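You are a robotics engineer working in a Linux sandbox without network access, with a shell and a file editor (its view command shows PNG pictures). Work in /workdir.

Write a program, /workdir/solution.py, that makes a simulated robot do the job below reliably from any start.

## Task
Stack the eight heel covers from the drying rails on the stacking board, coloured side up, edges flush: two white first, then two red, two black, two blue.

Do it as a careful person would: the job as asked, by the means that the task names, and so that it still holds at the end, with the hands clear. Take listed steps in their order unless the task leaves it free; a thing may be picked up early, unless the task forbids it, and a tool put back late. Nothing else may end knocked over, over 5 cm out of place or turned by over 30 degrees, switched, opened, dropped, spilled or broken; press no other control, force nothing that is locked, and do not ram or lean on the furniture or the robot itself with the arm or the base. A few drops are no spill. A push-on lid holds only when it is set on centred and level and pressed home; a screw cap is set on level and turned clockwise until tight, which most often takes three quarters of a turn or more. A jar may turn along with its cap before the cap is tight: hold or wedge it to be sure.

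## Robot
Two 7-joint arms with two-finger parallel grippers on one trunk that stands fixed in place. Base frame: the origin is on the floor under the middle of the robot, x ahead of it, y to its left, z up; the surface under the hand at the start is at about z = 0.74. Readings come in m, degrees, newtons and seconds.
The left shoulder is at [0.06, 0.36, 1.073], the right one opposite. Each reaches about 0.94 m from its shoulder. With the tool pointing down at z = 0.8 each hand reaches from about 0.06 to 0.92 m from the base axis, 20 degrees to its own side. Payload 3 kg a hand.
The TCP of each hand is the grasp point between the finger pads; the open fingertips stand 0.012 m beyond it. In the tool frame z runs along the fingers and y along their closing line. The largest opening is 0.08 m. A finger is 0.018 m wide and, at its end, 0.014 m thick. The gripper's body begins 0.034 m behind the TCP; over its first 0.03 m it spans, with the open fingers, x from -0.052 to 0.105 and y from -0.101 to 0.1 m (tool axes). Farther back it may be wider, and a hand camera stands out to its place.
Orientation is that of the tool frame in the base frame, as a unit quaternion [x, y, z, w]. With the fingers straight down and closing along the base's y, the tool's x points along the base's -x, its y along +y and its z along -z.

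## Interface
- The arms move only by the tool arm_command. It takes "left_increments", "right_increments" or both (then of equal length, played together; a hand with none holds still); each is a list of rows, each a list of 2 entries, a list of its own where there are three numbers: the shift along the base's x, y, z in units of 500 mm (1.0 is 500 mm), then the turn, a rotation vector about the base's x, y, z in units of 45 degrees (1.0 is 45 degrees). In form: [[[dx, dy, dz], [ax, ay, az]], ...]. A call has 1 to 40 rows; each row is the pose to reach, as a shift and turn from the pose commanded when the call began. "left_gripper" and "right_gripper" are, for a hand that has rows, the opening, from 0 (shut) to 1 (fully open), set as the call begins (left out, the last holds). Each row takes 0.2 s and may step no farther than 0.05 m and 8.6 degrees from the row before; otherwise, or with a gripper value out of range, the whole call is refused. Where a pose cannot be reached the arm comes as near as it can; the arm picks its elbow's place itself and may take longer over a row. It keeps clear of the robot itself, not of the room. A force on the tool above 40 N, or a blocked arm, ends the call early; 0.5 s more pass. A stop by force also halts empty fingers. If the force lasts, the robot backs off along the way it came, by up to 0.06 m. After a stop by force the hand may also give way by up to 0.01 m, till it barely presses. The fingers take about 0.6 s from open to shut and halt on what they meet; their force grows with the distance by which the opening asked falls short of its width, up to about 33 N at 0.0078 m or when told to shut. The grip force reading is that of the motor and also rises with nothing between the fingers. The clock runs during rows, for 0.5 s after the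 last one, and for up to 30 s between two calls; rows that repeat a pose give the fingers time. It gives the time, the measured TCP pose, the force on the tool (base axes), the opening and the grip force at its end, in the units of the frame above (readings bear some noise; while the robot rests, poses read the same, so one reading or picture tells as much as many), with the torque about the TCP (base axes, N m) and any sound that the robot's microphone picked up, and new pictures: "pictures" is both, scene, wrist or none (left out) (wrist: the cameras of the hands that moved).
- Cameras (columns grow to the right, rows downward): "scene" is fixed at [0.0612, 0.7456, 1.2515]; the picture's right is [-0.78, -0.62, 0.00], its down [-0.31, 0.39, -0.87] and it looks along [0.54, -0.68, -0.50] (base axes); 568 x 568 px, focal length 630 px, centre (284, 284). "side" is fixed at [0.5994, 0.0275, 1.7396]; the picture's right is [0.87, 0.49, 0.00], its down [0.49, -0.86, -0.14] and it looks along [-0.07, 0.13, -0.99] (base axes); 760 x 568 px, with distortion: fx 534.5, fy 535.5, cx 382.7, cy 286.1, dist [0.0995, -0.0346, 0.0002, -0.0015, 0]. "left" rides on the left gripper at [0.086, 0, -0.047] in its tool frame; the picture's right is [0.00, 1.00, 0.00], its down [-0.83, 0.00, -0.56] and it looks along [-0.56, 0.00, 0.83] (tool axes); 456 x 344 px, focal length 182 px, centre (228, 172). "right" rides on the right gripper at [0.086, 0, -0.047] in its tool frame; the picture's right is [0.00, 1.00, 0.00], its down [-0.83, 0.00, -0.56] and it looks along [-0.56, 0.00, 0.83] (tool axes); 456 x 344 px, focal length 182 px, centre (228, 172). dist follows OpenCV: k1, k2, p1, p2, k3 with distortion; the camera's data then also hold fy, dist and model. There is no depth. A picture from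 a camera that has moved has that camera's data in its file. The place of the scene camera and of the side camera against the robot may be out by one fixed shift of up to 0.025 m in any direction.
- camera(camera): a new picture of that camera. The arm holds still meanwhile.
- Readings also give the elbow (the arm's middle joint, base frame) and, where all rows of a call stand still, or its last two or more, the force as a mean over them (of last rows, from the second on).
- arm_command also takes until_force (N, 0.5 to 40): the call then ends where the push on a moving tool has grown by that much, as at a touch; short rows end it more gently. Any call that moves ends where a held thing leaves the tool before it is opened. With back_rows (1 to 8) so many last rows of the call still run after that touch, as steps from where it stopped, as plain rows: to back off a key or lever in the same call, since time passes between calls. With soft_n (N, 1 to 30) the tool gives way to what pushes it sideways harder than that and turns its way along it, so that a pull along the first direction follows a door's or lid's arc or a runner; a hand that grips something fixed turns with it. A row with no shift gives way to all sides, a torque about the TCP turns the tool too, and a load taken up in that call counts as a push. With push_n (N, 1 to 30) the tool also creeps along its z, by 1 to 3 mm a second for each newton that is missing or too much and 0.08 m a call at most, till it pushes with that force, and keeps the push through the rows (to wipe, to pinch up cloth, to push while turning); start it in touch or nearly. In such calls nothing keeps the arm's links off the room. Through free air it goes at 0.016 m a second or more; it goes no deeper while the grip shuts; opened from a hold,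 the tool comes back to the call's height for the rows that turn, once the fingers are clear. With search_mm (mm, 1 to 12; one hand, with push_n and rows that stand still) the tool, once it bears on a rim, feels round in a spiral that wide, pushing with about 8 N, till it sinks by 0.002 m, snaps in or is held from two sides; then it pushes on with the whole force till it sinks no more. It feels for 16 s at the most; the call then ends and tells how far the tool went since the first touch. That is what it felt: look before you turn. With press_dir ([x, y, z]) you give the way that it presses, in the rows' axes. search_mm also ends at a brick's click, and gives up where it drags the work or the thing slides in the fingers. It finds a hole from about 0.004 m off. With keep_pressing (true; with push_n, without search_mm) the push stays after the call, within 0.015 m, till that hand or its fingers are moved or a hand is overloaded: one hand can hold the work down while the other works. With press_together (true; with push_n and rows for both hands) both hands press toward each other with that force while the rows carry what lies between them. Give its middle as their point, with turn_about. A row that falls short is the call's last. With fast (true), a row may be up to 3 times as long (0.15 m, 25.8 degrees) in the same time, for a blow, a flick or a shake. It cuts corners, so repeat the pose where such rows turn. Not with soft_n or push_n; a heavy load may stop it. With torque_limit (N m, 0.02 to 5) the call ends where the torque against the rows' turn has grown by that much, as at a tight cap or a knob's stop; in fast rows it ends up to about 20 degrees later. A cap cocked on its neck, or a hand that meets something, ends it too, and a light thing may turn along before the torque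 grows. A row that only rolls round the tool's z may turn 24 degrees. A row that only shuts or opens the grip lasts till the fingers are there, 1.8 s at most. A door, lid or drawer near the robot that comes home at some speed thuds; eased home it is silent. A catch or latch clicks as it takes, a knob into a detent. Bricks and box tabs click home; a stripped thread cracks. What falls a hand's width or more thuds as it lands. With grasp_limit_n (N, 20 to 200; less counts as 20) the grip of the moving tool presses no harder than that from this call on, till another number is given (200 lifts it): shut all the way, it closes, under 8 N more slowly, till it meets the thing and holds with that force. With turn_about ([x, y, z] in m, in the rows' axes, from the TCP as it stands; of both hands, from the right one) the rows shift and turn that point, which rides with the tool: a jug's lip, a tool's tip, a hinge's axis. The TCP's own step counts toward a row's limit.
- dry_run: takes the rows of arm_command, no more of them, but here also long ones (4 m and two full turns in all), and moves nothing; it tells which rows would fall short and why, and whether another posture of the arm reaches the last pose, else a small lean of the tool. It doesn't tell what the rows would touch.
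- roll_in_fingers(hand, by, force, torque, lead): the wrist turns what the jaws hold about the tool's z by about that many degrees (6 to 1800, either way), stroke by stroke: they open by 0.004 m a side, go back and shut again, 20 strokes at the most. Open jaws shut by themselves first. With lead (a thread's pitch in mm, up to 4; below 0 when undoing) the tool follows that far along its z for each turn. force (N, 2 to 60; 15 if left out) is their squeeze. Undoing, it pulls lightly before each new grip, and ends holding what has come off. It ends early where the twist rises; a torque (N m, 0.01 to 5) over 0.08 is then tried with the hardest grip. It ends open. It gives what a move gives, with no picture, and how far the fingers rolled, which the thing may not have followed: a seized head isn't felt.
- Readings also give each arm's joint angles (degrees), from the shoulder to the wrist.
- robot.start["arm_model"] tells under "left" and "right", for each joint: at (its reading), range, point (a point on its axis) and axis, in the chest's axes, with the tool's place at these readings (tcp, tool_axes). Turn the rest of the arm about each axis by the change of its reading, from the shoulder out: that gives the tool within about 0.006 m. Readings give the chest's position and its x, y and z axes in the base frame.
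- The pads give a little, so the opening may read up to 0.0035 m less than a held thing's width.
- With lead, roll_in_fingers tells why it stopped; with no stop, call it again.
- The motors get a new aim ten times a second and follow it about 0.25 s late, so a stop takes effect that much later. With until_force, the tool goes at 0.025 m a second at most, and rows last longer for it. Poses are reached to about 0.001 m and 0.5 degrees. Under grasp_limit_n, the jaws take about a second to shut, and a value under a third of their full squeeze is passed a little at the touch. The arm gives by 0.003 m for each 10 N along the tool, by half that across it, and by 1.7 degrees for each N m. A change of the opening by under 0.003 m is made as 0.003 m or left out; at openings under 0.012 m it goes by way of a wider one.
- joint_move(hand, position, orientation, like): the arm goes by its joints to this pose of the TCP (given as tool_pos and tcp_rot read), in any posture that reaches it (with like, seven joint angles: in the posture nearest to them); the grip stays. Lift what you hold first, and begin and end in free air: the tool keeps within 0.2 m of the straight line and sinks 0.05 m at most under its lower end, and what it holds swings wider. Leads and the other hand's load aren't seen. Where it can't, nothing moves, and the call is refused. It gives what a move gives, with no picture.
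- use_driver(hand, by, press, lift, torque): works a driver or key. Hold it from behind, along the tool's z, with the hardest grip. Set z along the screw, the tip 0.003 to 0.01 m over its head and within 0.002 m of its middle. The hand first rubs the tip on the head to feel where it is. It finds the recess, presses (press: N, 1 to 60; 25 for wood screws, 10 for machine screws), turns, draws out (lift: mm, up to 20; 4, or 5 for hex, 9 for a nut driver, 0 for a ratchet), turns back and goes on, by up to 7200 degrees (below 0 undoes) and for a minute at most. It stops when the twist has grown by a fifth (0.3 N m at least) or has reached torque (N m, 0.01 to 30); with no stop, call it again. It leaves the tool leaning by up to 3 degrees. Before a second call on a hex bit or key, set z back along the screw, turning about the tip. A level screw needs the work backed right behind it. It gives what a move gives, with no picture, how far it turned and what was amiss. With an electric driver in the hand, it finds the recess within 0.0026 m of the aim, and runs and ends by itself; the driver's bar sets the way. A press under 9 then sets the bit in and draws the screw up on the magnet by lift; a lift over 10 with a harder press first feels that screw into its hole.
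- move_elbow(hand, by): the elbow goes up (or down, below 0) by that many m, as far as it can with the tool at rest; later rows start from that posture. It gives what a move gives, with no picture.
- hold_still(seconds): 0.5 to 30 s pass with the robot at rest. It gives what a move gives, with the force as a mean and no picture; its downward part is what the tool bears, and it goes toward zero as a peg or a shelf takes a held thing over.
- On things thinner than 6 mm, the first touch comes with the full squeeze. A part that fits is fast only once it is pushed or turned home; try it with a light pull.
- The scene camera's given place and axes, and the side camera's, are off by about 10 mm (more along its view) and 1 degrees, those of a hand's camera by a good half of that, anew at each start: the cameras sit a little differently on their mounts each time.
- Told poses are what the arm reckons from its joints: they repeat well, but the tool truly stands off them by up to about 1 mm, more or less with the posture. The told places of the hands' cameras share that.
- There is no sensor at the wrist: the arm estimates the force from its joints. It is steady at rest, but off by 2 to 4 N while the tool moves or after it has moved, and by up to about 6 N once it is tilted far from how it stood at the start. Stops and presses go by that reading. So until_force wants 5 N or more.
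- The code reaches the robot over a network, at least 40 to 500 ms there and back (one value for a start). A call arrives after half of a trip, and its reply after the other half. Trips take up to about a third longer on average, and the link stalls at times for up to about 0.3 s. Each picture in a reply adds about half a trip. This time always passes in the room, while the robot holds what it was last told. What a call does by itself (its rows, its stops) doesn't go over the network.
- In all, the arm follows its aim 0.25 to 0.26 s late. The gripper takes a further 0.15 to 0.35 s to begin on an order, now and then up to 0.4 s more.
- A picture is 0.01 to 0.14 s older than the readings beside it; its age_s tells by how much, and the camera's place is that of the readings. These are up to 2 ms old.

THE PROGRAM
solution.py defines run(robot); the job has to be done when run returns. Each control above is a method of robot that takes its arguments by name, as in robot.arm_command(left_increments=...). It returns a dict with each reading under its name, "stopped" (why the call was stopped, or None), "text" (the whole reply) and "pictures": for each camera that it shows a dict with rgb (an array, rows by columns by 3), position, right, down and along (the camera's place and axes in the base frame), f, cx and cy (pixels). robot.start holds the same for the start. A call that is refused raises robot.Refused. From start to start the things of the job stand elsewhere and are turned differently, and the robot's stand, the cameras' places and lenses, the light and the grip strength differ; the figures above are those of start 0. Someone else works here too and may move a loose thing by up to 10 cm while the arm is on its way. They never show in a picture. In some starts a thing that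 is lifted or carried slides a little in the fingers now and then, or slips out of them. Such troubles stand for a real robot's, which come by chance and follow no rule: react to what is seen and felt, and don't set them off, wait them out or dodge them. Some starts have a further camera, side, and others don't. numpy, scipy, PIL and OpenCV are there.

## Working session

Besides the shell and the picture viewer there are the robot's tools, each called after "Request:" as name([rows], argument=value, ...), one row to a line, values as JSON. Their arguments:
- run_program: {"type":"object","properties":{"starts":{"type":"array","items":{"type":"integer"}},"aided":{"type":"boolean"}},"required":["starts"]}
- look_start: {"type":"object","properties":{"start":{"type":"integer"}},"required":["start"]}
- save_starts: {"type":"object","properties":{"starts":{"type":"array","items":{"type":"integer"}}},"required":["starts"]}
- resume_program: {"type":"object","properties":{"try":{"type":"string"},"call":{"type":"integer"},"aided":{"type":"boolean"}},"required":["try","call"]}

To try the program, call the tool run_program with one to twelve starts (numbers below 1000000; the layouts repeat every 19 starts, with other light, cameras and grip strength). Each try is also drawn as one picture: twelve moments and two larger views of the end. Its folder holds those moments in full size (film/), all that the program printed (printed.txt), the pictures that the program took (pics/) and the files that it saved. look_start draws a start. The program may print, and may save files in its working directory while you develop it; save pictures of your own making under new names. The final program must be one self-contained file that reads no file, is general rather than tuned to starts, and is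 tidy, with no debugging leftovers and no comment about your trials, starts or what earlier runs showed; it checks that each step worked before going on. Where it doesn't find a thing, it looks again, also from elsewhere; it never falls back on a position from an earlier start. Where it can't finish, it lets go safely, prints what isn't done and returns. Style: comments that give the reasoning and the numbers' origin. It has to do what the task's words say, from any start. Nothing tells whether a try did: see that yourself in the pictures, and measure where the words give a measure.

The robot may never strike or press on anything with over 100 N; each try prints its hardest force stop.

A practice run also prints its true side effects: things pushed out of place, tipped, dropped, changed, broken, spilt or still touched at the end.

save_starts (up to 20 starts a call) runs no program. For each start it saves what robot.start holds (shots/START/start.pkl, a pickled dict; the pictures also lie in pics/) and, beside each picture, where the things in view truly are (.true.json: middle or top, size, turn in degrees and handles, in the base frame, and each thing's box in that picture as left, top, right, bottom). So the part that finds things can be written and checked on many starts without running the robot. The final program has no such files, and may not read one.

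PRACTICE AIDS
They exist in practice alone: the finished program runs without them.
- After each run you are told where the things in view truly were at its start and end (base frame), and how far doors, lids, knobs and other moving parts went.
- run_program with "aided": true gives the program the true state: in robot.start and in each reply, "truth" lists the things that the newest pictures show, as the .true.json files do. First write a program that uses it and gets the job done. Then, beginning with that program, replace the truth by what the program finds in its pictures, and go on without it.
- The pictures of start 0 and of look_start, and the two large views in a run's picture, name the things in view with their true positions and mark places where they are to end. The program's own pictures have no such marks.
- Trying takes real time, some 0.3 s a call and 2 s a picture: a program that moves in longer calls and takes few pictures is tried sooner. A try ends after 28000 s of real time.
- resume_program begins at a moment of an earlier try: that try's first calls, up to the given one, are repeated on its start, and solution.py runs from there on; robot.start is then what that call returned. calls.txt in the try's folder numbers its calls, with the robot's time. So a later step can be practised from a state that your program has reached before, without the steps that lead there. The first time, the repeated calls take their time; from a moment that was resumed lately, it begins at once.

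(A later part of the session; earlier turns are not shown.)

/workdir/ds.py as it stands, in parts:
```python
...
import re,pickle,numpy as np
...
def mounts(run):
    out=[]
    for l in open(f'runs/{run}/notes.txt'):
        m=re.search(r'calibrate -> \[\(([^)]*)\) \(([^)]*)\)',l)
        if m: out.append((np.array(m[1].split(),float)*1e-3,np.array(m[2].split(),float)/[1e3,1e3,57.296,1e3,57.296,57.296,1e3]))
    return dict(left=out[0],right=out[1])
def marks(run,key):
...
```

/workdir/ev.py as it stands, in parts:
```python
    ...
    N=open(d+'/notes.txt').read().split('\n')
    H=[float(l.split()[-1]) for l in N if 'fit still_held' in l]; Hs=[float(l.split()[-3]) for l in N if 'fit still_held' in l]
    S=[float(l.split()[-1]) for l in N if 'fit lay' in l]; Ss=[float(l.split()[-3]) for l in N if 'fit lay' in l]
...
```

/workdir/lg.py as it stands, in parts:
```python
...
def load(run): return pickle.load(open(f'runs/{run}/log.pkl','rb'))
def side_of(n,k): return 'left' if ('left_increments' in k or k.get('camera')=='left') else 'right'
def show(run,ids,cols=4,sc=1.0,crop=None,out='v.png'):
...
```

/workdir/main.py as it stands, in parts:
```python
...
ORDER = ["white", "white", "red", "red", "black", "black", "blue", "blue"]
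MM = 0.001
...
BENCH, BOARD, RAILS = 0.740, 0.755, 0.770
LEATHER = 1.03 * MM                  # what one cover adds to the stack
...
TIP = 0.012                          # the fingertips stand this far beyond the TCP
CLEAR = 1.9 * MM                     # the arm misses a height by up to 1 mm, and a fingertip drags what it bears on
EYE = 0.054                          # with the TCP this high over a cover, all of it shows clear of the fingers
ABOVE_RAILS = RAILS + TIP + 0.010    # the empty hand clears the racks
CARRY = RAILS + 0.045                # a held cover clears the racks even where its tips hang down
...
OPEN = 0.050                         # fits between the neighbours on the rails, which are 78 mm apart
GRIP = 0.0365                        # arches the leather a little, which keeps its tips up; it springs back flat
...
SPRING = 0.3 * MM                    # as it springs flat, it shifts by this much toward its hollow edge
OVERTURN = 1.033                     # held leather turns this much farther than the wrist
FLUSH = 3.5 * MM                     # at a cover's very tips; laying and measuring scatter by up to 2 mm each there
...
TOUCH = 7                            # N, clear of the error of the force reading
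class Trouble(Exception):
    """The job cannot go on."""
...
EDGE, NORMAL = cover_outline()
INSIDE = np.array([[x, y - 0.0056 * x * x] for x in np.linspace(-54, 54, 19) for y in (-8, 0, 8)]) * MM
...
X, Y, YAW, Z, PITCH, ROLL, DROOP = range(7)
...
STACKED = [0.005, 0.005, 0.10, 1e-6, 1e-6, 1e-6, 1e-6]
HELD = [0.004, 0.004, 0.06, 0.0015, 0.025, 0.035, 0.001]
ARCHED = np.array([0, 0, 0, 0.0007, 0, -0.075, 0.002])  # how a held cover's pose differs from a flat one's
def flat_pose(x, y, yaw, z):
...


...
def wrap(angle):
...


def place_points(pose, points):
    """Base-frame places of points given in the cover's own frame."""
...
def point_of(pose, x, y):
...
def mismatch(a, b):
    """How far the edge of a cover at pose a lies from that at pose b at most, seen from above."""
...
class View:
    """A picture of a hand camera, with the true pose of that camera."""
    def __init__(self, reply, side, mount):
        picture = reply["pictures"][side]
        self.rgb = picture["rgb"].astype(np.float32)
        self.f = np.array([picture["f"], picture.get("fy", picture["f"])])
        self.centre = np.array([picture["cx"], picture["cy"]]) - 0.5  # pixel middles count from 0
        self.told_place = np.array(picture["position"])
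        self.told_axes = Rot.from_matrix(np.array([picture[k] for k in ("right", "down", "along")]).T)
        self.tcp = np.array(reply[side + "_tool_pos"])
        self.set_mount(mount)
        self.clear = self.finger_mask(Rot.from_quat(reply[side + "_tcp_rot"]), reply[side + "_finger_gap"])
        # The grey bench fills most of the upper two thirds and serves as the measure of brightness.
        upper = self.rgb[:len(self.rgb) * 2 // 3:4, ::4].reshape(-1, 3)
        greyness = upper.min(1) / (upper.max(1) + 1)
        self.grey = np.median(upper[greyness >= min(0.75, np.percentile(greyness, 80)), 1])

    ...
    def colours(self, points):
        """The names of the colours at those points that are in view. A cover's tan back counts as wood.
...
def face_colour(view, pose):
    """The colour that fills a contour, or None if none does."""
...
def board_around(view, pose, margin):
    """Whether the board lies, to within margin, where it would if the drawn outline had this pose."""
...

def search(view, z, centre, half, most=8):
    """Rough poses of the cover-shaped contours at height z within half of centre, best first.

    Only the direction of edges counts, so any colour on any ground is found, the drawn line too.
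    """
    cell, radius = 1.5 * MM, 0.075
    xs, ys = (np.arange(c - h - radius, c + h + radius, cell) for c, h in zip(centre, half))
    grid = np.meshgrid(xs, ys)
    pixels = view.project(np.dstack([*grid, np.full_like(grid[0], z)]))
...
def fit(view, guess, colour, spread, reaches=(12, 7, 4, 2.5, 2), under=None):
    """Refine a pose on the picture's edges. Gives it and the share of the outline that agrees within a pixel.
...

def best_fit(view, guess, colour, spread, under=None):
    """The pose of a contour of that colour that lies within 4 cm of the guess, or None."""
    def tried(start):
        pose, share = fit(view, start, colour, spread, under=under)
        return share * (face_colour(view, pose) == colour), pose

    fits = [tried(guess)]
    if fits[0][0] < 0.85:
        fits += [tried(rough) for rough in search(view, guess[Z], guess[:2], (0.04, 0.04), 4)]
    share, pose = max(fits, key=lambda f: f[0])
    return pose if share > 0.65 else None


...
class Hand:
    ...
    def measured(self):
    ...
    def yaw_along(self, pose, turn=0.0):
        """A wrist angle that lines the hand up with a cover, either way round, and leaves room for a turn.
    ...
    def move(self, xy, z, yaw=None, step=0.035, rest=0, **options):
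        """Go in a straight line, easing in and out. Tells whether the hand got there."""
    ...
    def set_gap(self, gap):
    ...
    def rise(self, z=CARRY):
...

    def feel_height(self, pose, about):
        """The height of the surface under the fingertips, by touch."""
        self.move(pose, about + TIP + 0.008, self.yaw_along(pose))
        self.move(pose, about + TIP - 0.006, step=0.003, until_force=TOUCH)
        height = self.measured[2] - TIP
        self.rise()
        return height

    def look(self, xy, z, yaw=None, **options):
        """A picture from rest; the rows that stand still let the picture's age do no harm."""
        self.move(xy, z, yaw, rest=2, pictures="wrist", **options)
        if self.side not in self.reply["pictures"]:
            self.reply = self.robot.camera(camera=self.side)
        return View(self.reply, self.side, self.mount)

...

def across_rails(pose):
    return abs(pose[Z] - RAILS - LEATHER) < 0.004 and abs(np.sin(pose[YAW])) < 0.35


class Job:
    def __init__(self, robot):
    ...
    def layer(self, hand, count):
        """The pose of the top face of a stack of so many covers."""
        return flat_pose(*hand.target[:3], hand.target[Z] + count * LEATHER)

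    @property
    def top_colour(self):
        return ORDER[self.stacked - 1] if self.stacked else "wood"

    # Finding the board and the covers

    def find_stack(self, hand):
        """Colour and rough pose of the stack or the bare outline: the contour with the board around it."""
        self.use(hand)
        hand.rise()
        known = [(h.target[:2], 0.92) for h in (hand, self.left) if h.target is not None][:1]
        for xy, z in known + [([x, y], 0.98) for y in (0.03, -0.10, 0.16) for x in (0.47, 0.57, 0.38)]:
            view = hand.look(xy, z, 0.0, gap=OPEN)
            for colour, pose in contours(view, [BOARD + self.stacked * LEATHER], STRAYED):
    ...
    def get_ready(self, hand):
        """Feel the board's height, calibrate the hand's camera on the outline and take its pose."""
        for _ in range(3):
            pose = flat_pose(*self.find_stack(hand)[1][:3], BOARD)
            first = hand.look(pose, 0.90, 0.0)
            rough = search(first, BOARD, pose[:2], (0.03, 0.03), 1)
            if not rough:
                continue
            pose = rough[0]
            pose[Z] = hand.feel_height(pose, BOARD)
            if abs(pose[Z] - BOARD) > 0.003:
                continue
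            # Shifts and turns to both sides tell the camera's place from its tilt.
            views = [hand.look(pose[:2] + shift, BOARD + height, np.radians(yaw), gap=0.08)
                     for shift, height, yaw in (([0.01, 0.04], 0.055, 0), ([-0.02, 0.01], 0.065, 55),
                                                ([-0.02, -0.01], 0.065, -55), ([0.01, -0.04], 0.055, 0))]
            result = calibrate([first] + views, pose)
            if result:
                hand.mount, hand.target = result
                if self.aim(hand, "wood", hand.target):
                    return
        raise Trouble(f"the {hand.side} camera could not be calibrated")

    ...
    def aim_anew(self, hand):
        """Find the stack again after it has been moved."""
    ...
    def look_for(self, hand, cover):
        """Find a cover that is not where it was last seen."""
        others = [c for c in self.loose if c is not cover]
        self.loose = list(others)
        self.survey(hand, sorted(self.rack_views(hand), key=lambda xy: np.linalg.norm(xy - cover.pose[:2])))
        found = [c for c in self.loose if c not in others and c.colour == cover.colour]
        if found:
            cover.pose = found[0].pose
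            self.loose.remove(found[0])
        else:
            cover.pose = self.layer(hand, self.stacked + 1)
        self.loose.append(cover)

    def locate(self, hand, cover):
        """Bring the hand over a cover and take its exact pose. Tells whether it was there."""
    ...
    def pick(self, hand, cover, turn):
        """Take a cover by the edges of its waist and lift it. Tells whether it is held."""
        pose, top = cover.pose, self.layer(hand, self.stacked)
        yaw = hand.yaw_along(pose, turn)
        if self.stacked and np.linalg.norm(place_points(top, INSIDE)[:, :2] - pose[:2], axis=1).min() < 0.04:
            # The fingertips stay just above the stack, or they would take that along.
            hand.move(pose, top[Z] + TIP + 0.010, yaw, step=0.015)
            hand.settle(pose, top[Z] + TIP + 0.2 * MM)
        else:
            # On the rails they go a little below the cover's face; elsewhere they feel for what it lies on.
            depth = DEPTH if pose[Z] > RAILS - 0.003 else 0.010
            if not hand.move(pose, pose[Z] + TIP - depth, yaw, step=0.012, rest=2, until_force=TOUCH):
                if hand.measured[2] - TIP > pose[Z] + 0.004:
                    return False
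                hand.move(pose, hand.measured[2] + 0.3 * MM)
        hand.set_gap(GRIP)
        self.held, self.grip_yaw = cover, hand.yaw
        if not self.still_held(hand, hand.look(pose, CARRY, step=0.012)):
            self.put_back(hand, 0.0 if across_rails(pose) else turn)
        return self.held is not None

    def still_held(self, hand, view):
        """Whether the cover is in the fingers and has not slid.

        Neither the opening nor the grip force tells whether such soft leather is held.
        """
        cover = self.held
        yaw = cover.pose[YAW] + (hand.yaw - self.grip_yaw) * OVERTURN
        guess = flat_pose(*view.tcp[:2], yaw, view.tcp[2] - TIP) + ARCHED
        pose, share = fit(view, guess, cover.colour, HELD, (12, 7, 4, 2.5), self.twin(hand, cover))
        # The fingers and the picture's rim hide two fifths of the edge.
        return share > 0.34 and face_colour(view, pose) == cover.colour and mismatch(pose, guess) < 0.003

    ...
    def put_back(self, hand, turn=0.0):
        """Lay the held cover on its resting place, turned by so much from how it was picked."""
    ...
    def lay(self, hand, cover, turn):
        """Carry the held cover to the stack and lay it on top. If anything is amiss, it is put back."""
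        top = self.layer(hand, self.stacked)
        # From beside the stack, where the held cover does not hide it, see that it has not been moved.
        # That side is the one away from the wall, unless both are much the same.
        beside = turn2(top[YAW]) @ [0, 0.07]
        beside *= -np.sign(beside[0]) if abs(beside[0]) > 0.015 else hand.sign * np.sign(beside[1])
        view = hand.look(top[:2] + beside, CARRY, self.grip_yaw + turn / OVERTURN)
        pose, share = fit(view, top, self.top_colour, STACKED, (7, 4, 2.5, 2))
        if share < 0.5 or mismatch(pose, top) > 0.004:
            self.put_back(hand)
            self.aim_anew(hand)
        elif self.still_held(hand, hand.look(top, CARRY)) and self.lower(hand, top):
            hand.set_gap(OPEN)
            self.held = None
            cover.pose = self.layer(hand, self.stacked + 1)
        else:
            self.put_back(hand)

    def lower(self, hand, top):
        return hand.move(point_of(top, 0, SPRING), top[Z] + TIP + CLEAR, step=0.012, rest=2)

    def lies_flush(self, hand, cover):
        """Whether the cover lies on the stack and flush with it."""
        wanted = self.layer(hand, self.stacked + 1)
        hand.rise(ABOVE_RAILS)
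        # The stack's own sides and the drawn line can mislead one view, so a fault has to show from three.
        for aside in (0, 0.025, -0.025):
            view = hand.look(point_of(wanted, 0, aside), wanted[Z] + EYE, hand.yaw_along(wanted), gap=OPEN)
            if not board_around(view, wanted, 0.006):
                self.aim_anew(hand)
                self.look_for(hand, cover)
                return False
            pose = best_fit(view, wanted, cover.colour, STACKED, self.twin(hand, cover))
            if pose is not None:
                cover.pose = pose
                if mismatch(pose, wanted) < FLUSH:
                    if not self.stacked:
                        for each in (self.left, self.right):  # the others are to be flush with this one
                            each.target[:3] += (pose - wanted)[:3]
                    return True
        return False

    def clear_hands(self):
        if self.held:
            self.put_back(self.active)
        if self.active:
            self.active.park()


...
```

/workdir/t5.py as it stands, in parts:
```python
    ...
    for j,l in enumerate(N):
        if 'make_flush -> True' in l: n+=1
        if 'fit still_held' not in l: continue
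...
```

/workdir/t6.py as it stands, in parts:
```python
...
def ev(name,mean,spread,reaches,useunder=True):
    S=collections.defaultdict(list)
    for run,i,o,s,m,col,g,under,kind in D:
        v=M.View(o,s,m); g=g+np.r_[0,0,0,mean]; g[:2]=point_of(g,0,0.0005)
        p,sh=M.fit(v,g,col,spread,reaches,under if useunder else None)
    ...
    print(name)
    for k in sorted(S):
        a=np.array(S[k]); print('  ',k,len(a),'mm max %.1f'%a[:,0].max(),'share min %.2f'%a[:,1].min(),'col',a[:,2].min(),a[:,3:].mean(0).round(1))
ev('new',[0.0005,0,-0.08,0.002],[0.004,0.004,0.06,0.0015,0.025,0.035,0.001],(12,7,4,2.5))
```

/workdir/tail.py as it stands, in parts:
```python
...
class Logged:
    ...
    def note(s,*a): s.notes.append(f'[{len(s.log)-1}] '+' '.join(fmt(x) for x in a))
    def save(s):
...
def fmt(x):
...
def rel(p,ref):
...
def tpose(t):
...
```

```bash
cd /workdir && cp main.py main_v2.py && python - <<'E'
s=open('main.py').read()
def rep(a,b):
    global s
    assert s.count(a)==1,(s.count(a),a); s=s.replace(a,b)
def between(a,b,new):
    global s
    i=s.index(a); j=s.index(b,i); s=s[:i]+new+s[j:]
rep('''def best_fit(view, guess, colour, spread, under=None):''','''def best_fit(view, guess, colour, spread):''')
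rep("pose, share = fit(view, start, colour, spread, under=under)","pose, share = fit(view, start, colour, spread)")
rep('''def search(view, z,''','''def sticks_out(view, top):
    """Whether anything but bare board shows around the stack, 6 mm out, which is clear of its sides and the line."""
    return (view.colours(place_points(top, EDGE + NORMAL * 0.006)) != "wood").sum() > 2


def search(view, z,''')
between("    def lies_flush(","    def clear_hands(",'''    def lies_flush(self, hand, cover):
        """Whether the cover lies on the stack and flush with it."""
        wanted = self.layer(hand, self.stacked + 1)
        hand.rise(ABOVE_RAILS)
        # The stack's own sides and the drawn line can mislead one view, so a fault has to show from three.
        for aside in (0, 0.015, -0.015):
            view = hand.look(point_of(wanted, 0, aside), wanted[Z] + EYE, hand.yaw_along(wanted), gap=OPEN)
            if not board_around(view, wanted, 0.006):
                self.aim_anew(hand)
                self.look_for(hand, cover)
                return False
            # On a cover of its own colour the fit may take that one's edge, so the board all round counts too.
            pose, share = fit(view, wanted, cover.colour, STACKED)
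            if share > 0.6 and face_colour(view, pose) == cover.colour and mismatch(pose, wanted) < FLUSH \\
                    and not sticks_out(view, wanted):
                return True
        return False

''')
open('main.py','w').write(s)
E
cat > t7.py <<'E'
from ds import *
import glob,collections
rng=np.random.default_rng(0)
# flush views of unaided runs: the hand stands over its target
R=collections.defaultdict(list); NH=[]; SD=collections.defaultdict(list)
for d in sorted(glob.glob('runs/014_*'))+['runs/013_start105','runs/013_start106']:
    run=d[5:]; L=load(run); mt=mounts(run)
    N=open(d+'/notes.txt').read().split('\n'); n=0; prev=None
    for j,l in enumerate(N):
        if 'fit lay' in l: prev=int(l[1:l.index(']')]); lay=l
        if 'flush -> True' not in l: continue
        n+=1; i=prev+5
        v,s,o=view(L,i,mt); yaw=(Rot.from_quat(o[s+'_tcp_rot'])*Rot.from_quat([0,1,0,0]).inv()).as_rotvec()[2]
        yaw=yaw if abs(wrap(yaw-mt[s][1][YAW]))<1 else wrap(yaw+np.pi)
        w=flat_pose(*v.tcp[:2],yaw,mt[s][1][Z]+n*LEATHER); col=ORDER[n-1]
        p,sh=M.fit(v,w,col,STACKED)
        cnt=lambda w:(v.colours(place_points(w,EDGE+NORMAL*0.006))!='wood').sum()
        arc=lambda a:flat_pose(*point_of(w,a,0),w[YAW]-a/0.095,w[Z])
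        R[n].append([sh,1e3*mismatch(p,w),cnt(w),(v.colours(place_points(w,EDGE+NORMAL*0.005))!='wood').sum(),cnt(arc(.006)),cnt(arc(-.006)),cnt(arc(.01)),cnt(arc(-.01))])
        # side look with a wrong belief about the stack
        v2,s,o=view(L,prev,mt); top=flat_pose(*w[:3],w[Z]-LEATHER); tc=ORDER[n-2] if n>1 else 'wood'
        for dist in (0,0.008,0.012,0.02,0.04):
            a=rng.uniform(0,7); g=top+np.r_[dist*np.cos(a),dist*np.sin(a),np.zeros(5)]
            p,sh=M.fit(v2,g,tc,STACKED,(7,4,2.5,2)); SD[dist].append([sh,1e3*mismatch(p,g)])
        # empty hand over the stack, taken for holding
        g=flat_pose(*v.tcp[:2],yaw,v.tcp[2]-TIP)+ARCHED
        p,sh=M.fit(v,g,col,HELD,(12,7,4,2.5),w); NH.append([sh,1e3*mismatch(p,g),face_colour(v,p)==col])
for n in R: a=np.array(R[n]); print(n,'share min %.2f mm max %.1f'%(a[:,0].min(),a[:,1].max()),'ring6 max',a[:,2].max(),'ring5 max',a[:,3].max(),'arc min',a[:,4:].min(0))
for k in SD: a=np.array(SD[k]); print('side',k,'pass',((a[:,0]>0.45)&(a[:,1]<5)).sum(),'of',len(a),'share',np.percentile(a[:,0],[0,50,100]).round(2),'mm max %.1f'%a[:,1].max())
a=np.array(NH); print('not held: share max',a[:,0].max(),'colour ok',a[:,2].sum(),'mm min',a[:,1].min())
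E
python t7.py
```

```text
Traceback (most recent call last):
  File "/workdir/t7.py", line 13, in <module>
    v,s,o=view(L,i,mt); yaw=(Rot.from_quat(o[s+'_tcp_rot'])*Rot.from_quat([0,1,0,0]).inv()).as_rotvec()[2]
          ~~~~^^^^^^^^
  File "/workdir/ds.py", line 18, in view
    n,k,o=L[i]; s=side_of(n,k); return M.View(o,s,mt[s][0]),s,o
                                       ~~~~~~^^^^^^^^^^^^^^
  File "/workdir/main.py", line 124, in __init__
    picture = reply["pictures"][side]
              ~~~~~~~~~~~~~~~~~^^^^^^
KeyError: 'left'
```

```bash
cd /workdir && sed -i 's/n+=1; i=prev+5/n+=1; i=next(k for k in range(prev+3,prev+20) if L[k][2]["pictures"] and L[k][2][side_of(*L[k][:2])+"_finger_gap"]>0.045)/' t7.py && python t7.py
```

```text
1 share min 0.92 mm max 1.8 ring6 max 0.0 ring5 max 0.0 arc min [0. 1. 7. 7.]
2 share min 0.85 mm max 1.3 ring6 max 0.0 ring5 max 0.0 arc min [0. 0. 7. 7.]
3 share min 0.96 mm max 1.7 ring6 max 0.0 ring5 max 0.0 arc min [0. 0. 6. 6.]
4 share min 0.92 mm max 1.6 ring6 max 0.0 ring5 max 0.0 arc min [0. 0. 7. 6.]
5 share min 0.75 mm max 2.7 ring6 max 0.0 ring5 max 0.0 arc min [0. 0. 6. 5.]
6 share min 0.79 mm max 2.7 ring6 max 0.0 ring5 max 0.0 arc min [0. 0. 6. 5.]
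7 share min 0.93 mm max 2.1 ring6 max 0.0 ring5 max 0.0 arc min [1. 5. 7. 7.]
8 share min 0.91 mm max 1.5 ring6 max 0.0 ring5 max 0.0 arc min [0. 0. 7. 7.]
side 0 pass 80 of 80 share [0.58 0.86 1.  ] mm max 3.6
side 0.008 pass 0 of 80 share [0.   0.85 1.  ] mm max 12.2
side 0.012 pass 0 of 80 share [0.   0.72 1.  ] mm max 14.0
side 0.02 pass 0 of 80 share [0.   0.18 1.  ] mm max 21.5
side 0.04 pass 0 of 80 share [0.   0.   0.44] mm max 18.5
not held: share max 0.3076923076923077 colour ok 0.0 mm min 0.0
```

```bash
cd /workdir && sed -i 's/NORMAL\*0.005/NORMAL*0.004/; s/ring5/ring4/' t7.py && python t7.py | head -8 | cut -c1-70; cat > t8.py <<'E'
from ds import *
import collections
D=pickle.load(open('heldviews.pkl','rb')); S=collections.defaultdict(list)
for run,i,o,s,m,col,g0,under,kind in D[::2]:
    v=M.View(o,s,m)
    for a,t in [(0,0),(4,0),(-4,0),(7,0),(-7,0),(12,0),(-12,0),(0,4),(0,-4),(0,8),(5,-3),(-5,3),(10,-6),(-10,6),(20,-12)]:
        g=g0+ARCHED; g[:2]=point_of(g,a*MM,0); g[YAW]+=np.radians(t)
        p,sh=M.fit(v,g,col,HELD,(12,7,4,2.5),under)
        S[a,t].append([sh,1e3*mismatch(p,g),face_colour(v,p)==col])
for k in S:
    a=np.array(S[k]); ok=(a[:,1]<3)&(a[:,2]>0); print(k,len(a),'pass at .25/.30/.34',[(ok&(a[:,0]>t)).sum() for t in(.25,.3,.34)],'mm median %.1f'%np.median(a[:,1]))
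E
python t8.py
```

```text
1 share min 0.92 mm max 1.8 ring6 max 0.0 ring4 max 0.0 arc min [0. 1.
2 share min 0.85 mm max 1.3 ring6 max 0.0 ring4 max 0.0 arc min [0. 0.
3 share min 0.96 mm max 1.7 ring6 max 0.0 ring4 max 0.0 arc min [0. 0.
4 share min 0.92 mm max 1.6 ring6 max 0.0 ring4 max 0.0 arc min [0. 0.
5 share min 0.75 mm max 2.7 ring6 max 0.0 ring4 max 0.0 arc min [0. 0.
6 share min 0.79 mm max 2.7 ring6 max 0.0 ring4 max 0.0 arc min [0. 0.
7 share min 0.93 mm max 2.1 ring6 max 0.0 ring4 max 0.0 arc min [1. 5.
8 share min 0.91 mm max 1.5 ring6 max 0.0 ring4 max 0.0 arc min [0. 0.
(0, 0) 72 pass at .25/.30/.34 [np.int64(72), np.int64(72), np.int64(72)] mm median 1.2
(4, 0) 72 pass at .25/.30/.34 [np.int64(3), np.int64(3), np.int64(3)] mm median 4.2
(-4, 0) 72 pass at .25/.30/.34 [np.int64(6), np.int64(6), np.int64(6)] mm median 4.2
(7, 0) 72 pass at .25/.30/.34 [np.int64(0), np.int64(0), np.int64(0)] mm median 7.0
(-7, 0) 72 pass at .25/.30/.34 [np.int64(0), np.int64(0), np.int64(0)] mm median 6.9
(12, 0) 72 pass at .25/.30/.34 [np.int64(2), np.int64(2), np.int64(1)] mm median 11.5
(-12, 0) 72 pass at .25/.30/.34 [np.int64(4), np.int64(4), np.int64(2)] mm median 11.4
(0, 4) 72 pass at .25/.30/.34 [np.int64(0), np.int64(0), np.int64(0)] mm median 5.5
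(0, -4) 72 pass at .25/.30/.34 [np.int64(0), np.int64(0), np.int64(0)] mm median 5.5
(0, 8) 72 pass at .25/.30/.34 [np.int64(1), np.int64(0), np.int64(0)] mm median 10.3
(5, -3) 72 pass at .25/.30/.34 [np.int64(6), np.int64(6), np.int64(6)] mm median 5.8
(-5, 3) 72 pass at .25/.30/.34 [np.int64(6), np.int64(6), np.int64(6)] mm median 5.9
(10, -6) 72 pass at .25/.30/.34 [np.int64(13), np.int64(13), np.int64(12)] mm median 10.7
(-10, 6) 72 pass at .25/.30/.34 [np.int64(3), np.int64(3), np.int64(2)] mm median 11.3
(20, -12) 72 pass at .25/.30/.34 [np.int64(0), np.int64(0), np.int64(0)] mm median 10.9
```

```bash
cd /workdir && python - <<'E'
s=open('main.py').read()
def rep(a,b):
    global s
    assert s.count(a)==1,(s.count(a),a); s=s.replace(a,b)
def between(a,b,new):
    global s
    i=s.index(a); j=s.index(b,i); s=s[:i]+new+s[j:]
rep('''    """Whether anything but bare board shows around the stack, 6 mm out, which is clear of its sides and the line."""
    return (view.colours(place_points(top, EDGE + NORMAL * 0.006)) != "wood").sum() > 2''',
'''    """Whether anything but bare board shows around the stack, just clear of its sides and of the drawn line."""
    return (view.colours(place_points(top, EDGE + NORMAL * 4.5 * MM)) != "wood").sum() > 2''')
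rep("return share > 0.34 and","return share > 0.28 and")
rep('''def across_rails(pose):
    return abs(pose[Z] - RAILS - LEATHER) < 0.004 and abs(np.sin(pose[YAW])) < 0.35


''','')
s=s.replace("across_rails(","self.across_rails(")
rep('''    # Finding the board and the covers
''','''    def over_stack(self, pose):
        """Whether fingers that take a cover at this pose could touch the stack or its place."""
        face = place_points(self.layer(self.active, 0), INSIDE)[:, :2]
        return np.linalg.norm(face - pose[:2], axis=1).min() < 0.04

    def across_rails(self, pose):
        return abs(pose[Z] - RAILS - LEATHER) < 0.004 and abs(np.sin(pose[YAW])) < 0.35 and not self.over_stack(pose)

    # Finding the board and the covers
''')
rep("if self.stacked and np.linalg.norm(place_points(top, INSIDE)[:, :2] - pose[:2], axis=1).min() < 0.04:","if self.stacked and self.over_stack(pose):")
rep('''        else:
            cover.pose = self.layer(hand, self.stacked + 1)
        self.loose.append(cover)
''','''        else:
            # It may have fallen right onto the stack, where only the height tells it from one of its own colour.
            cover.pose = self.layer(hand, self.stacked + 1)
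            if hand.feel_height(cover.pose, gap=0.0) < cover.pose[Z] - LEATHER / 3:
                raise Trouble(f"a {cover.colour} cover is lost")
        self.loose.append(cover)
''')
between("    def feel_height(","    def look(",'''    def feel_height(self, pose, gap):
        """The height of the surface under the fingertips, by touch."""
        self.move(pose, pose[Z] + TIP + 0.008, self.yaw_along(pose), gap=gap)
        self.move(pose, pose[Z] + TIP - 0.006, step=0.003, until_force=TOUCH)
        height = self.measured[2] - TIP
        self.rise()
        return height

''')
rep("hand.feel_height(pose, BOARD)","hand.feel_height(pose, OPEN)")
between("        view = hand.look(top[:2] + beside","    def lies_flush(",'''        view = hand.look(top[:2] + beside, CARRY, self.grip_yaw + turn / OVERTURN)
        if not self.still_held(hand, view):
            return self.put_back(hand)
        pose, share = fit(view, top, self.top_colour, STACKED, (7, 4, 2.5, 2))
        if share < 0.45 or mismatch(pose, top) > 0.005:  # seen so slantwise, its sides are worth up to 4 mm
            self.put_back(hand)
            return self.aim_anew(hand)
        if not (self.still_held(hand, hand.look(top, CARRY)) and self.lower(hand, top)):
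            return self.put_back(hand)
        hand.set_gap(OPEN)
        self.held = None
        cover.pose = self.layer(hand, self.stacked + 1)

    def lower(self, hand, top):
        return hand.move(point_of(top, 0, SPRING), top[Z] + TIP + CLEAR, step=0.012, rest=2)

''')
open('main.py','w').write(s)
E
cat > x2.py <<'E'

# experiment: the robot lets go by itself at chosen places, or grips off the middle
import os
PLAN=PLAN_
def truth_near(job,hand,tag):
    o=R.log[-1][2]
    T=[t for t in o.get('truth',[]) if t['name']=='heel cover' and np.linalg.norm(np.array(t['centre'][:2])-hand.target[:2])<0.12]
    T.sort(key=lambda t:t['centre'][2]+np.mean(np.array(t['own_corners'])[:,2]))
    R.note('  TRUE',tag,' '.join(fmt(np.r_[rel(tpose(t),hand.target)[:3]]) for t in T[-3:]))
_lay,_lower,_fl=Job.lay,Job.lower,Job.lies_flush
def lay(self,hand,cover,turn):
    p=PLAN.get(self.stacked)
    if p and p[0]=='drop':
        del PLAN[self.stacked]; R.note('  INJECT',str(p))
        xy=hand.place[:2]+p[1]*(hand.target[:2]-hand.place[:2])+p[2]
        hand.move(xy,CARRY,self.grip_yaw+turn*p[1]); hand.set_gap(0.045); hand.set_gap(GRIP)
    return _lay(self,hand,cover,turn)
def lower(self,hand,top):
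    p=PLAN.get(self.stacked)
    if p and p[0]=='slide':
        del PLAN[self.stacked]; R.note('  INJECT',str(p)); e=p[1]
        return hand.move(point_of(top,e[0]*MM,e[1]*MM+SPRING),top[Z]+TIP+CLEAR,hand.yaw+np.radians(e[2]),step=0.012,rest=2)
    return _lower(self,hand,top)
def fl(self,hand,cover):
    ok=_fl(self,hand,cover); truth_near(self,hand,str(ok)); return ok
Job.lay,Job.lower,Job.lies_flush=lay,lower,fl
E
cat > mk.sh <<'E'
#!/bin/sh
# mk.sh 'PLAN'
( cat main.py tail.py; echo "PLAN_=$1"; cat x2.py ) > solution.py && python -c "import solution"
E
chmod +x mk.sh; ./mk.sh "{0:('drop',0.0,0),1:('drop',1.0,0),2:('drop',0.3,0),3:('drop',0.75,0),4:('drop',1.0,0),5:('drop',0.55,0),6:('drop',0.85,0),7:('drop',0.0,[-0.1,0])}"
```

```text
(no output)
```

Request:
run_program(starts=[205,207], aided=true)

```text
start 205: the program ran to its end; ended at 434 s after 169 calls; force stops 0; side effects: none; picture: runs/015_start205/film.png
truly, at the start (base frame, m): heel cover middle [0.595, 0.294, 0.77], its own corners [[0.564, 0.317, 0.771], [0.538, 0.271, 0.77], [0.652, 0.271, 0.77], [0.626, 0.317, 0.771]], 100% lying open; heel cover middle [0.595, -0.158, 0.77], its own corners [[0.564, -0.135, 0.771], [0.538, -0.181, 0.77], [0.652, -0.181, 0.77], [0.626, -0.135, 0.771]], 100% lying open; heel cover middle [0.595, 0.372, 0.77], its own corners [[0.564, 0.395, 0.771], [0.538, 0.349, 0.77], [0.652, 0.349, 0.77], [0.626, 0.395, 0.771]], 100% lying open; heel cover middle [0.595, -0.314, 0.77], its own corners [[0.564, -0.291, 0.771], [0.538, -0.337, 0.77], [0.652, -0.337, 0.77], [0.626, -0.291, 0.771]], 100% lying open; heel cover middle [0.595, 0.138, 0.77], its own corners [[0.564, 0.161, 0.771], [0.538, 0.115, 0.77], [0.652, 0.115, 0.77],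 [0.626, 0.161, 0.771]], 100% lying open; heel cover middle [0.595, -0.236, 0.77], its own corners [[0.564, -0.213, 0.771], [0.538, -0.259, 0.77], [0.652, -0.259, 0.77], [0.626, -0.213, 0.771]], 100% lying open; heel cover middle [0.595, 0.216, 0.77], its own corners [[0.564, 0.239, 0.771], [0.538, 0.193, 0.77], [0.652, 0.193, 0.77], [0.626, 0.239, 0.771]], 100% lying open; heel cover middle [0.595, -0.392, 0.77], its own corners [[0.564, -0.369, 0.771], [0.538, -0.415, 0.77], [0.652, -0.415, 0.77], [0.626, -0.369, 0.771]], 100% lying open; stacking board middle [0.631, -0.004, 0.747], turned -106.0 degrees
truly, at the end (base frame, m): heel cover middle [0.63, -0.009, 0.757], its own corners [[0.607, 0.022, 0.757], [0.569, -0.015, 0.757], [0.678, -0.047, 0.757], [0.666, 0.004, 0.757]], 100% lying open; heel cover middle [0.631, -0.007, 0.756], its own corners [[0.607, 0.023, 0.756], [0.569, -0.014, 0.756], [0.68, -0.045, 0.756], [0.667, 0.006, 0.756]], 100% lying open; heel cover middle [0.63, -0.006, 0.758], its own corners [[0.607, 0.024, 0.758], [0.569, -0.013, 0.758], [0.679, -0.044, 0.758], [0.666, 0.007, 0.758]], 100% lying open; heel cover middle [0.621, -0.087, 0.747], its own corners [[0.595, -0.059, 0.754], [0.56, -0.096, 0.741], [0.672, -0.121, 0.74], [0.655, -0.073, 0.756]], 100% lying open; heel cover middle [0.595, 0.138, 0.77], its own corners [[0.564, 0.161, 0.771], [0.538, 0.115, 0.77], [0.652, 0.115, 0.77], [0.626, 0.161, 0.771]], 100% lying open; heel cover middle [0.595, -0.236, 0.77], its own corners [[0.564, -0.213, 0.771], [0.538, -0.259, 0.77], [0.652, -0.259, 0.77], [0.626, -0.213, 0.771]], 100% lying open; heel cover middle [0.596, 0.22, 0.77], its own corners [[0.565, 0.242, 0.771], [0.539, 0.196, 0.77], [0.654, 0.197, 0.77], [0.627, 0.243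, 0.771]], 100% lying open; heel cover middle [0.595, -0.392, 0.77], its own corners [[0.564, -0.369, 0.771], [0.538, -0.415, 0.77], [0.652, -0.415, 0.77], [0.626, -0.369, 0.771]], 100% lying open; stacking board middle [0.631, -0.004, 0.747], turned -106.0 degrees; silver trim plate middle [0.415, 0.74, 0.744], turned -112.0 degrees
Not done (a red cover could not be stacked). Still to be stacked: red, black, black, blue, blue.

start 207: the program ran to its end; ended at 509 s after 188 calls; force stops 0; side effects: none; picture: runs/015_start207/film.png
truly, at the start (base frame, m): heel cover middle [0.545, 0.294, 0.77], its own corners [[0.514, 0.317, 0.771], [0.488, 0.271, 0.77], [0.602, 0.271, 0.77], [0.576, 0.317, 0.771]], 100% lying open; heel cover middle [0.545, -0.158, 0.77], its own corners [[0.514, -0.135, 0.771], [0.488, -0.181, 0.77], [0.602, -0.181, 0.77], [0.576, -0.135, 0.771]], 100% lying open; heel cover middle [0.545, 0.372, 0.77], its own corners [[0.514, 0.395, 0.771], [0.488, 0.349, 0.77], [0.602, 0.349, 0.77], [0.576, 0.395, 0.771]], 100% lying open; heel cover middle [0.545, -0.314, 0.77], its own corners [[0.514, -0.291, 0.771], [0.488, -0.337, 0.77], [0.602, -0.337, 0.77], [0.576, -0.291, 0.771]], 100% lying open; heel cover middle [0.545, 0.138, 0.77], its own corners [[0.514, 0.161, 0.771], [0.488, 0.115, 0.77], [0.602, 0.115, 0.77], [0.576, 0.161, 0.771]], 100% lying open; heel cover middle [0.545, -0.236, 0.77], its own corners [[0.514, -0.213, 0.771], [0.488, -0.259, 0.77], [0.602, -0.259, 0.77], [0.576, -0.213, 0.771]], 100% lying open; heel cover middle [0.545, 0.216, 0.77], its own corners [[0.514, 0.239, 0.771], [0.488, 0.193, 0.77], [0.602, 0.193, 0.77], [0.576, 0.239, 0.771]], 100% lying open; heel cover middle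 [0.545, -0.392, 0.77], its own corners [[0.514, -0.369, 0.771], [0.488, -0.415, 0.77], [0.602, -0.415, 0.77], [0.576, -0.369, 0.771]], 100% lying open; stacking board middle [0.616, -0.004, 0.747], turned -114.0 degrees
truly, at the end (base frame, m): heel cover middle [0.617, -0.006, 0.757], its own corners [[0.598, 0.027, 0.757], [0.555, -0.003, 0.757], [0.659, -0.051, 0.757], [0.654, 0.001, 0.757]], 100% lying open; heel cover middle [0.616, -0.008, 0.756], its own corners [[0.597, 0.025, 0.756], [0.554, -0.005, 0.756], [0.659, -0.052, 0.756], [0.653, 0.0, 0.756]], 100% lying open; heel cover middle [0.615, -0.007, 0.758], its own corners [[0.596, 0.026, 0.758], [0.553, -0.005, 0.758], [0.658, -0.051, 0.758], [0.652, 0.001, 0.758]], 100% lying open; heel cover middle [0.596, -0.088, 0.746], its own corners [[0.574, -0.058, 0.753], [0.535, -0.091, 0.741], [0.643, -0.128, 0.741], [0.632, -0.079, 0.755]], 100% lying open; heel cover middle [0.545, 0.138, 0.77], its own corners [[0.514, 0.161, 0.771], [0.488, 0.115, 0.77], [0.602, 0.115, 0.77], [0.576, 0.161, 0.771]], 100% lying open; heel cover middle [0.545, -0.236, 0.77], its own corners [[0.514, -0.213, 0.771], [0.488, -0.259, 0.77], [0.602, -0.259, 0.77], [0.576, -0.213, 0.771]], 100% lying open; heel cover middle [0.544, 0.212, 0.77], its own corners [[0.512, 0.234, 0.771], [0.487, 0.187, 0.77], [0.602, 0.192, 0.77], [0.574, 0.236, 0.771]], 100% lying open; heel cover middle [0.545, -0.392, 0.77], its own corners [[0.514, -0.369, 0.771], [0.488, -0.415, 0.77], [0.602, -0.415, 0.77], [0.576, -0.369, 0.771]], 100% lying open; stacking board middle [0.617, -0.004, 0.747], turned -114.0 degrees
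Not done (a red cover could not be stacked). Still to be stacked: red, black, black, blue, blue.
```

```bash
cd /workdir && cut -c1-150 runs/015_start205/notes.txt | awk -F'[][]' '$2>=27' | grep -vE 'fit tried|contours|pick -> True|held -> True' | sed 's/fit still_held/H/; s/fit lay/  side/' | head -64; grep -E 'TRUE' runs/015_start207/notes.txt
```

```text
[27] > stack white(595.5 -147.0 0.3 772.1 0.3 0.1 0.8)
[28] locate -> True
[31]    H white (-0.5 1.1 -0.2 0.0 -0.7 -1.2 0.0) 0.53 mm 1.4
[31]   INJECT ('drop', 0.0, 0)
[35]    H white (0.0 0.0 0.0 0.0 0.0 0.0 0.0) 0.00 mm 0.0
[35] still_held -> False
[35] > put_back right
[41] locate -> True
[44]    H white (-0.6 0.9 -0.2 -0.5 -1.2 -0.8 -0.3) 0.56 mm 1.4
[45]    H white (-0.6 0.7 0.0 -1.0 -2.1 -1.8 -0.2) 0.55 mm 0.9
[45]      side wood (-0.5 -0.1 0.1 0.0 0.0 -0.0 -0.0) 0.86 mm 0.6
[46]    H white (-0.8 0.3 0.2 -1.1 -2.0 -1.9 -0.1) 0.55 mm 0.9
[50]    fit lies_flush white (0.2 0.2 0.5 0.0 0.0 0.0 -0.0) 1.00 mm 0.9
[50] lies_flush -> True
[50]   TRUE True (-0.6 -1.4 0.4)
[50] > stack white(595.5 304.8 -0.2 770.9 -0.0 0.2 0.6)
[53] locate -> True
[56]    H white (0.3 1.0 -0.5 0.6 0.2 -0.9 0.3) 0.53 mm 1.7
[56]   INJECT ('drop', 1.0, 0)
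[60]    H white (0.0 5.4 -0.1 -1.4 -3.7 1.6 1.2) 0.12 mm 5.5
[60] still_held -> False
[60] > put_back left
[65] locate -> False
[65] > look_for left white(594.5 304.8 -0.2 771.0 0.0 0.0 0.0)
[76] STOP stopped in row 7 (left hand): the force on the tool changed by as much as was asked; the commanded p
[78]    fit lies_flush white (0.4 -1.1 -0.4 -0.0 0.0 0.0 0.0) 0.98 mm 1.6
[78] lies_flush -> True
[78]   TRUE True (1.1 -0.5 0.4) (1.0 -2.3 -0.5)
[78] > stack red(595.6 382.6 0.0 770.6 -0.2 0.0 0.1)
[80] locate -> True
[83]    H red (2.7 0.3 -0.8 3.2 2.7 9.2 2.7) 0.42 mm 3.0
[83] still_held -> False
[83] > put_back left 0.00
[86] pick -> False
[88] locate -> True
[91]    H red (2.6 0.3 -0.3 3.7 2.6 10.2 3.2) 0.43 mm 2.8
[91]   INJECT ('drop', 0.3, 0)
[95]    H red (0.0 0.0 0.0 0.0 0.0 0.0 0.0) 0.00 mm 0.0
[95] still_held -> False
[95] > put_back left
[100] locate -> False
[100] > look_for left red(595.0 383.1 -0.5 770.6 0.0 0.0 0.0)
[102] locate -> True
[103] locate -> True
[104] STOP stopped in row 7 (left hand): the force on the tool changed by as much as was asked; the commanded p
[107]    H red (2.1 0.2 -0.1 1.3 1.4 9.5 2.7) 0.42 mm 2.2
[108]    H red (2.0 0.4 -0.0 1.5 1.1 9.8 2.6) 0.45 mm 2.1
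[108]      side white (0.8 -1.6 -0.3 0.0 0.0 0.0 -0.0) 0.84 mm 2.0
[109]    H red (2.5 0.7 -0.1 1.3 1.5 9.5 2.6) 0.42 mm 2.6
[113]    fit lies_flush red (0.1 0.9 -0.4 0.0 0.0 -0.0 -0.0) 0.99 mm 1.5
[113] lies_flush -> True
[113]   TRUE True (1.1 -0.5 0.4) (1.0 -2.3 -0.5) (0.3 0.3 0.3)
[113] > stack red(596.6 -303.1 0.3 771.6 0.2 0.0 0.9)
[116] locate -> True
[119]    H red (-0.0 0.7 -0.1 -0.4 -1.1 -0.4 -0.0) 0.57 mm 0.9
[119]   INJECT ('drop', 0.75, 0)
[123]    H red (0.0 0.0 0.0 0.0 0.0 0.0 0.0) 0.00 mm 0.0
[123] still_held -> False
[123] > put_back right
[129] locate -> False
[129] > look_for right red(595.8 -302.8 0.3 772.8 0.0 0.0 0.0)
[131] locate -> True
[133] locate -> True
[134] STOP stopped in row 5 (right hand): the force on the tool changed by as much as was asked; the commanded 
[53]   TRUE True (0.7 -1.0 0.3)
[81]   TRUE True (0.8 -1.2 -0.1) (1.0 0.7 -1.1)
[133]   TRUE True (0.8 -1.1 -0.4) (1.0 0.7 -1.1) (-0.5 -0.7 -0.1)
```

```bash
cd /workdir && python - <<'E'
import lg
from PIL import Image
lg.show('015_start205',[83,119],2,1.0,out='a.png'); lg.show('015_start205',[133,138],2,1.0,out='b.png')
a,b=Image.open('a.png'),Image.open('b.png'); M=Image.new('RGB',(a.width,a.height*2)); M.paste(a,(0,0)); M.paste(b,(0,a.height)); M.save('v.png')
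L=lg.load('015_start205')
for i in (83,91,119):
    o=L[i][2]; s=lg.side_of(*L[i][:2]); print(i,o[s+'_tool_pos'],[(t['centre'],t['own_corners']) for t in o['truth'] if t['name']=='heel cover' and t['centre'][2]>0.78])
E
cut -c1-150 runs/015_start205/notes.txt | awk -F'[][]' '$2>=131' | grep -vE 'contours' | head -14; python tr.py 015_start205 80 84 | cut -c1-120
```

```text
83 [0.5939, 0.3823, 0.8149] [([0.595, 0.373, 0.805], [[0.565, 0.396, 0.81], [0.538, 0.352, 0.8], [0.651, 0.351, 0.797], [0.626, 0.395, 0.809]])]
91 [0.5944, 0.3833, 0.815] [([0.595, 0.374, 0.806], [[0.565, 0.397, 0.81], [0.538, 0.353, 0.801], [0.652, 0.351, 0.8], [0.626, 0.396, 0.809]])]
119 [0.5957, -0.3032, 0.8138] [([0.595, -0.313, 0.801], [[0.564, -0.291, 0.801], [0.538, -0.336, 0.803], [0.652, -0.336, 0.801], [0.626, -0.29, 0.799]])]
[131]    fit tried red (-0.8 1.1 -1.4 0.4 -1.0 4.0 -4.5) 0.96 mm 3.2
[131] locate -> True
[133]    fit tried red (0.1 0.2 0.0 -0.6 0.3 -0.2 0.2) 0.97 mm 0.2
[133] locate -> True
[134] STOP stopped in row 5 (right hand): the force on the tool changed by as much as was asked; the commanded 
[134] pick -> False
[136]    fit tried red (-0.5 0.1 -0.2 1.1 -1.1 1.0 -1.1) 0.90 mm 0.7
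[136] locate -> True
[137] STOP stopped in row 4 (right hand): the force on the tool changed by as much as was asked; the commanded 
[137] pick -> False
[139]    fit tried red (-0.0 0.0 -0.1 -0.1 0.2 -0.1 0.1) 0.92 mm 0.1
[139] locate -> True
[140] STOP stopped in row 4 (right hand): the force on the tool changed by as much as was asked; the commanded 
[140] pick -> False
80 l 20 595.2 382.4 824.8 -0.3 -0.5 -0.5 g49.6 0.0 [1.1, -1.3, 0.1]   B(631 -4) c(595.0 382.0 0.0 z770)
81 l 8 593.9 382.2 779.2 -0.3 -0.5 -0.5 g49.6 0.1 [0.7, 0.9, 0.0]  
82 l 1 593.8 382.2 779.2 -0.3 -0.5 -0.5 g36.8 0.3 [0.7, 0.9, 0.0]  
83 l 7 593.9 382.3 814.9 -0.3 -0.5 -0.5 g36.8 0.1 [0.3, 0.3, -2.1]   B(631 -4) c(595.1 383.4 -0.7 z805)
```

View /workdir/v.png

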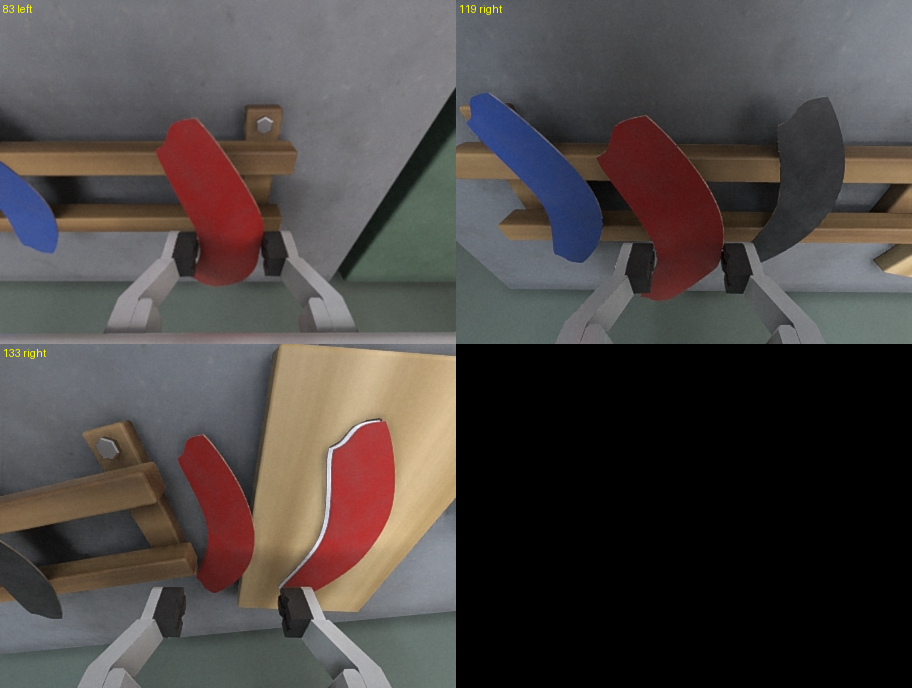

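```bash
cd /workdir && cat > t9.py <<'E'
from ds import *
import glob
for d in sorted(glob.glob('runs/01[345]_*')):
    run=d[5:]; mt=None
    for i,l in marks(run,'fit still_held'):
        f=re.search(r'\(([^)]*)\)',l)[1].split()
        roll=float(f[5])-(4.3 if run[:3]!='013' else 0)
        if roll<2 or float(l.split()[-3])<0.3 or ('102' in run and i>145): continue
        if mt is None: L=load(run); mt=mounts(run)
        v,s,o=view(L,i,mt); col=l.split()[3]
        if 'truth' not in o: print(run,l[:90]); continue
        T=max([tpose(t) for t in o['truth'] if t['name']=='heel cover' and np.linalg.norm(np.array(t['centre'][:2])-v.tcp[:2])<0.03],key=lambda p:p[Z])
        g=flat_pose(*v.tcp[:2],T[YAW],v.tcp[2]-TIP); g2=g+[0,0,0,0.006,0,0.14,0.008]
        p,sh=M.fit(v,g2,col,[.004,.004,.06,.003,.08,.08,.004],(12,7,4,2.5)); p2,sh2=M.fit(v,g2,col,HELD,(12,7,4,2.5))
        print(run,i,col,(rel(p,g)*[1e3,1e3,57.3,1e3,57.3,57.3,1e3]).round(1),round(sh,2),'| %.1f %.2f'%(1e3*mismatch(p2,g),sh2))
E
python t9.py
```

```text
013_start102 109 black [1.2 1.2 0.9 5.9 2.  7.6 8.4] 0.48 | 2.5 0.49
013_start103 184 black [ 0.5  0.  -1.4  2.1  0.4 -1.7  1.5] 0.49 | 1.6 0.44
015_start205 83 red [2.7 1.4 0.9 5.5 0.6 7.5 9.6] 0.52 | 3.2 0.51
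015_start205 91 red [2.7 1.1 1.1 5.6 1.8 7.4 8.3] 0.48 | 3.5 0.47
015_start205 107 red [ 1.8  1.2  1.2  3.7 -0.3  8.1  8.1] 0.52 | 3.3 0.52
015_start205 108 red [ 1.9  1.2  0.7  3.7 -0.4  7.6  8.2] 0.52 | 2.6 0.52
015_start205 109 red [ 2.4  1.6  1.1  3.3 -0.2  7.9  8.3] 0.53 | 3.4 0.52
```

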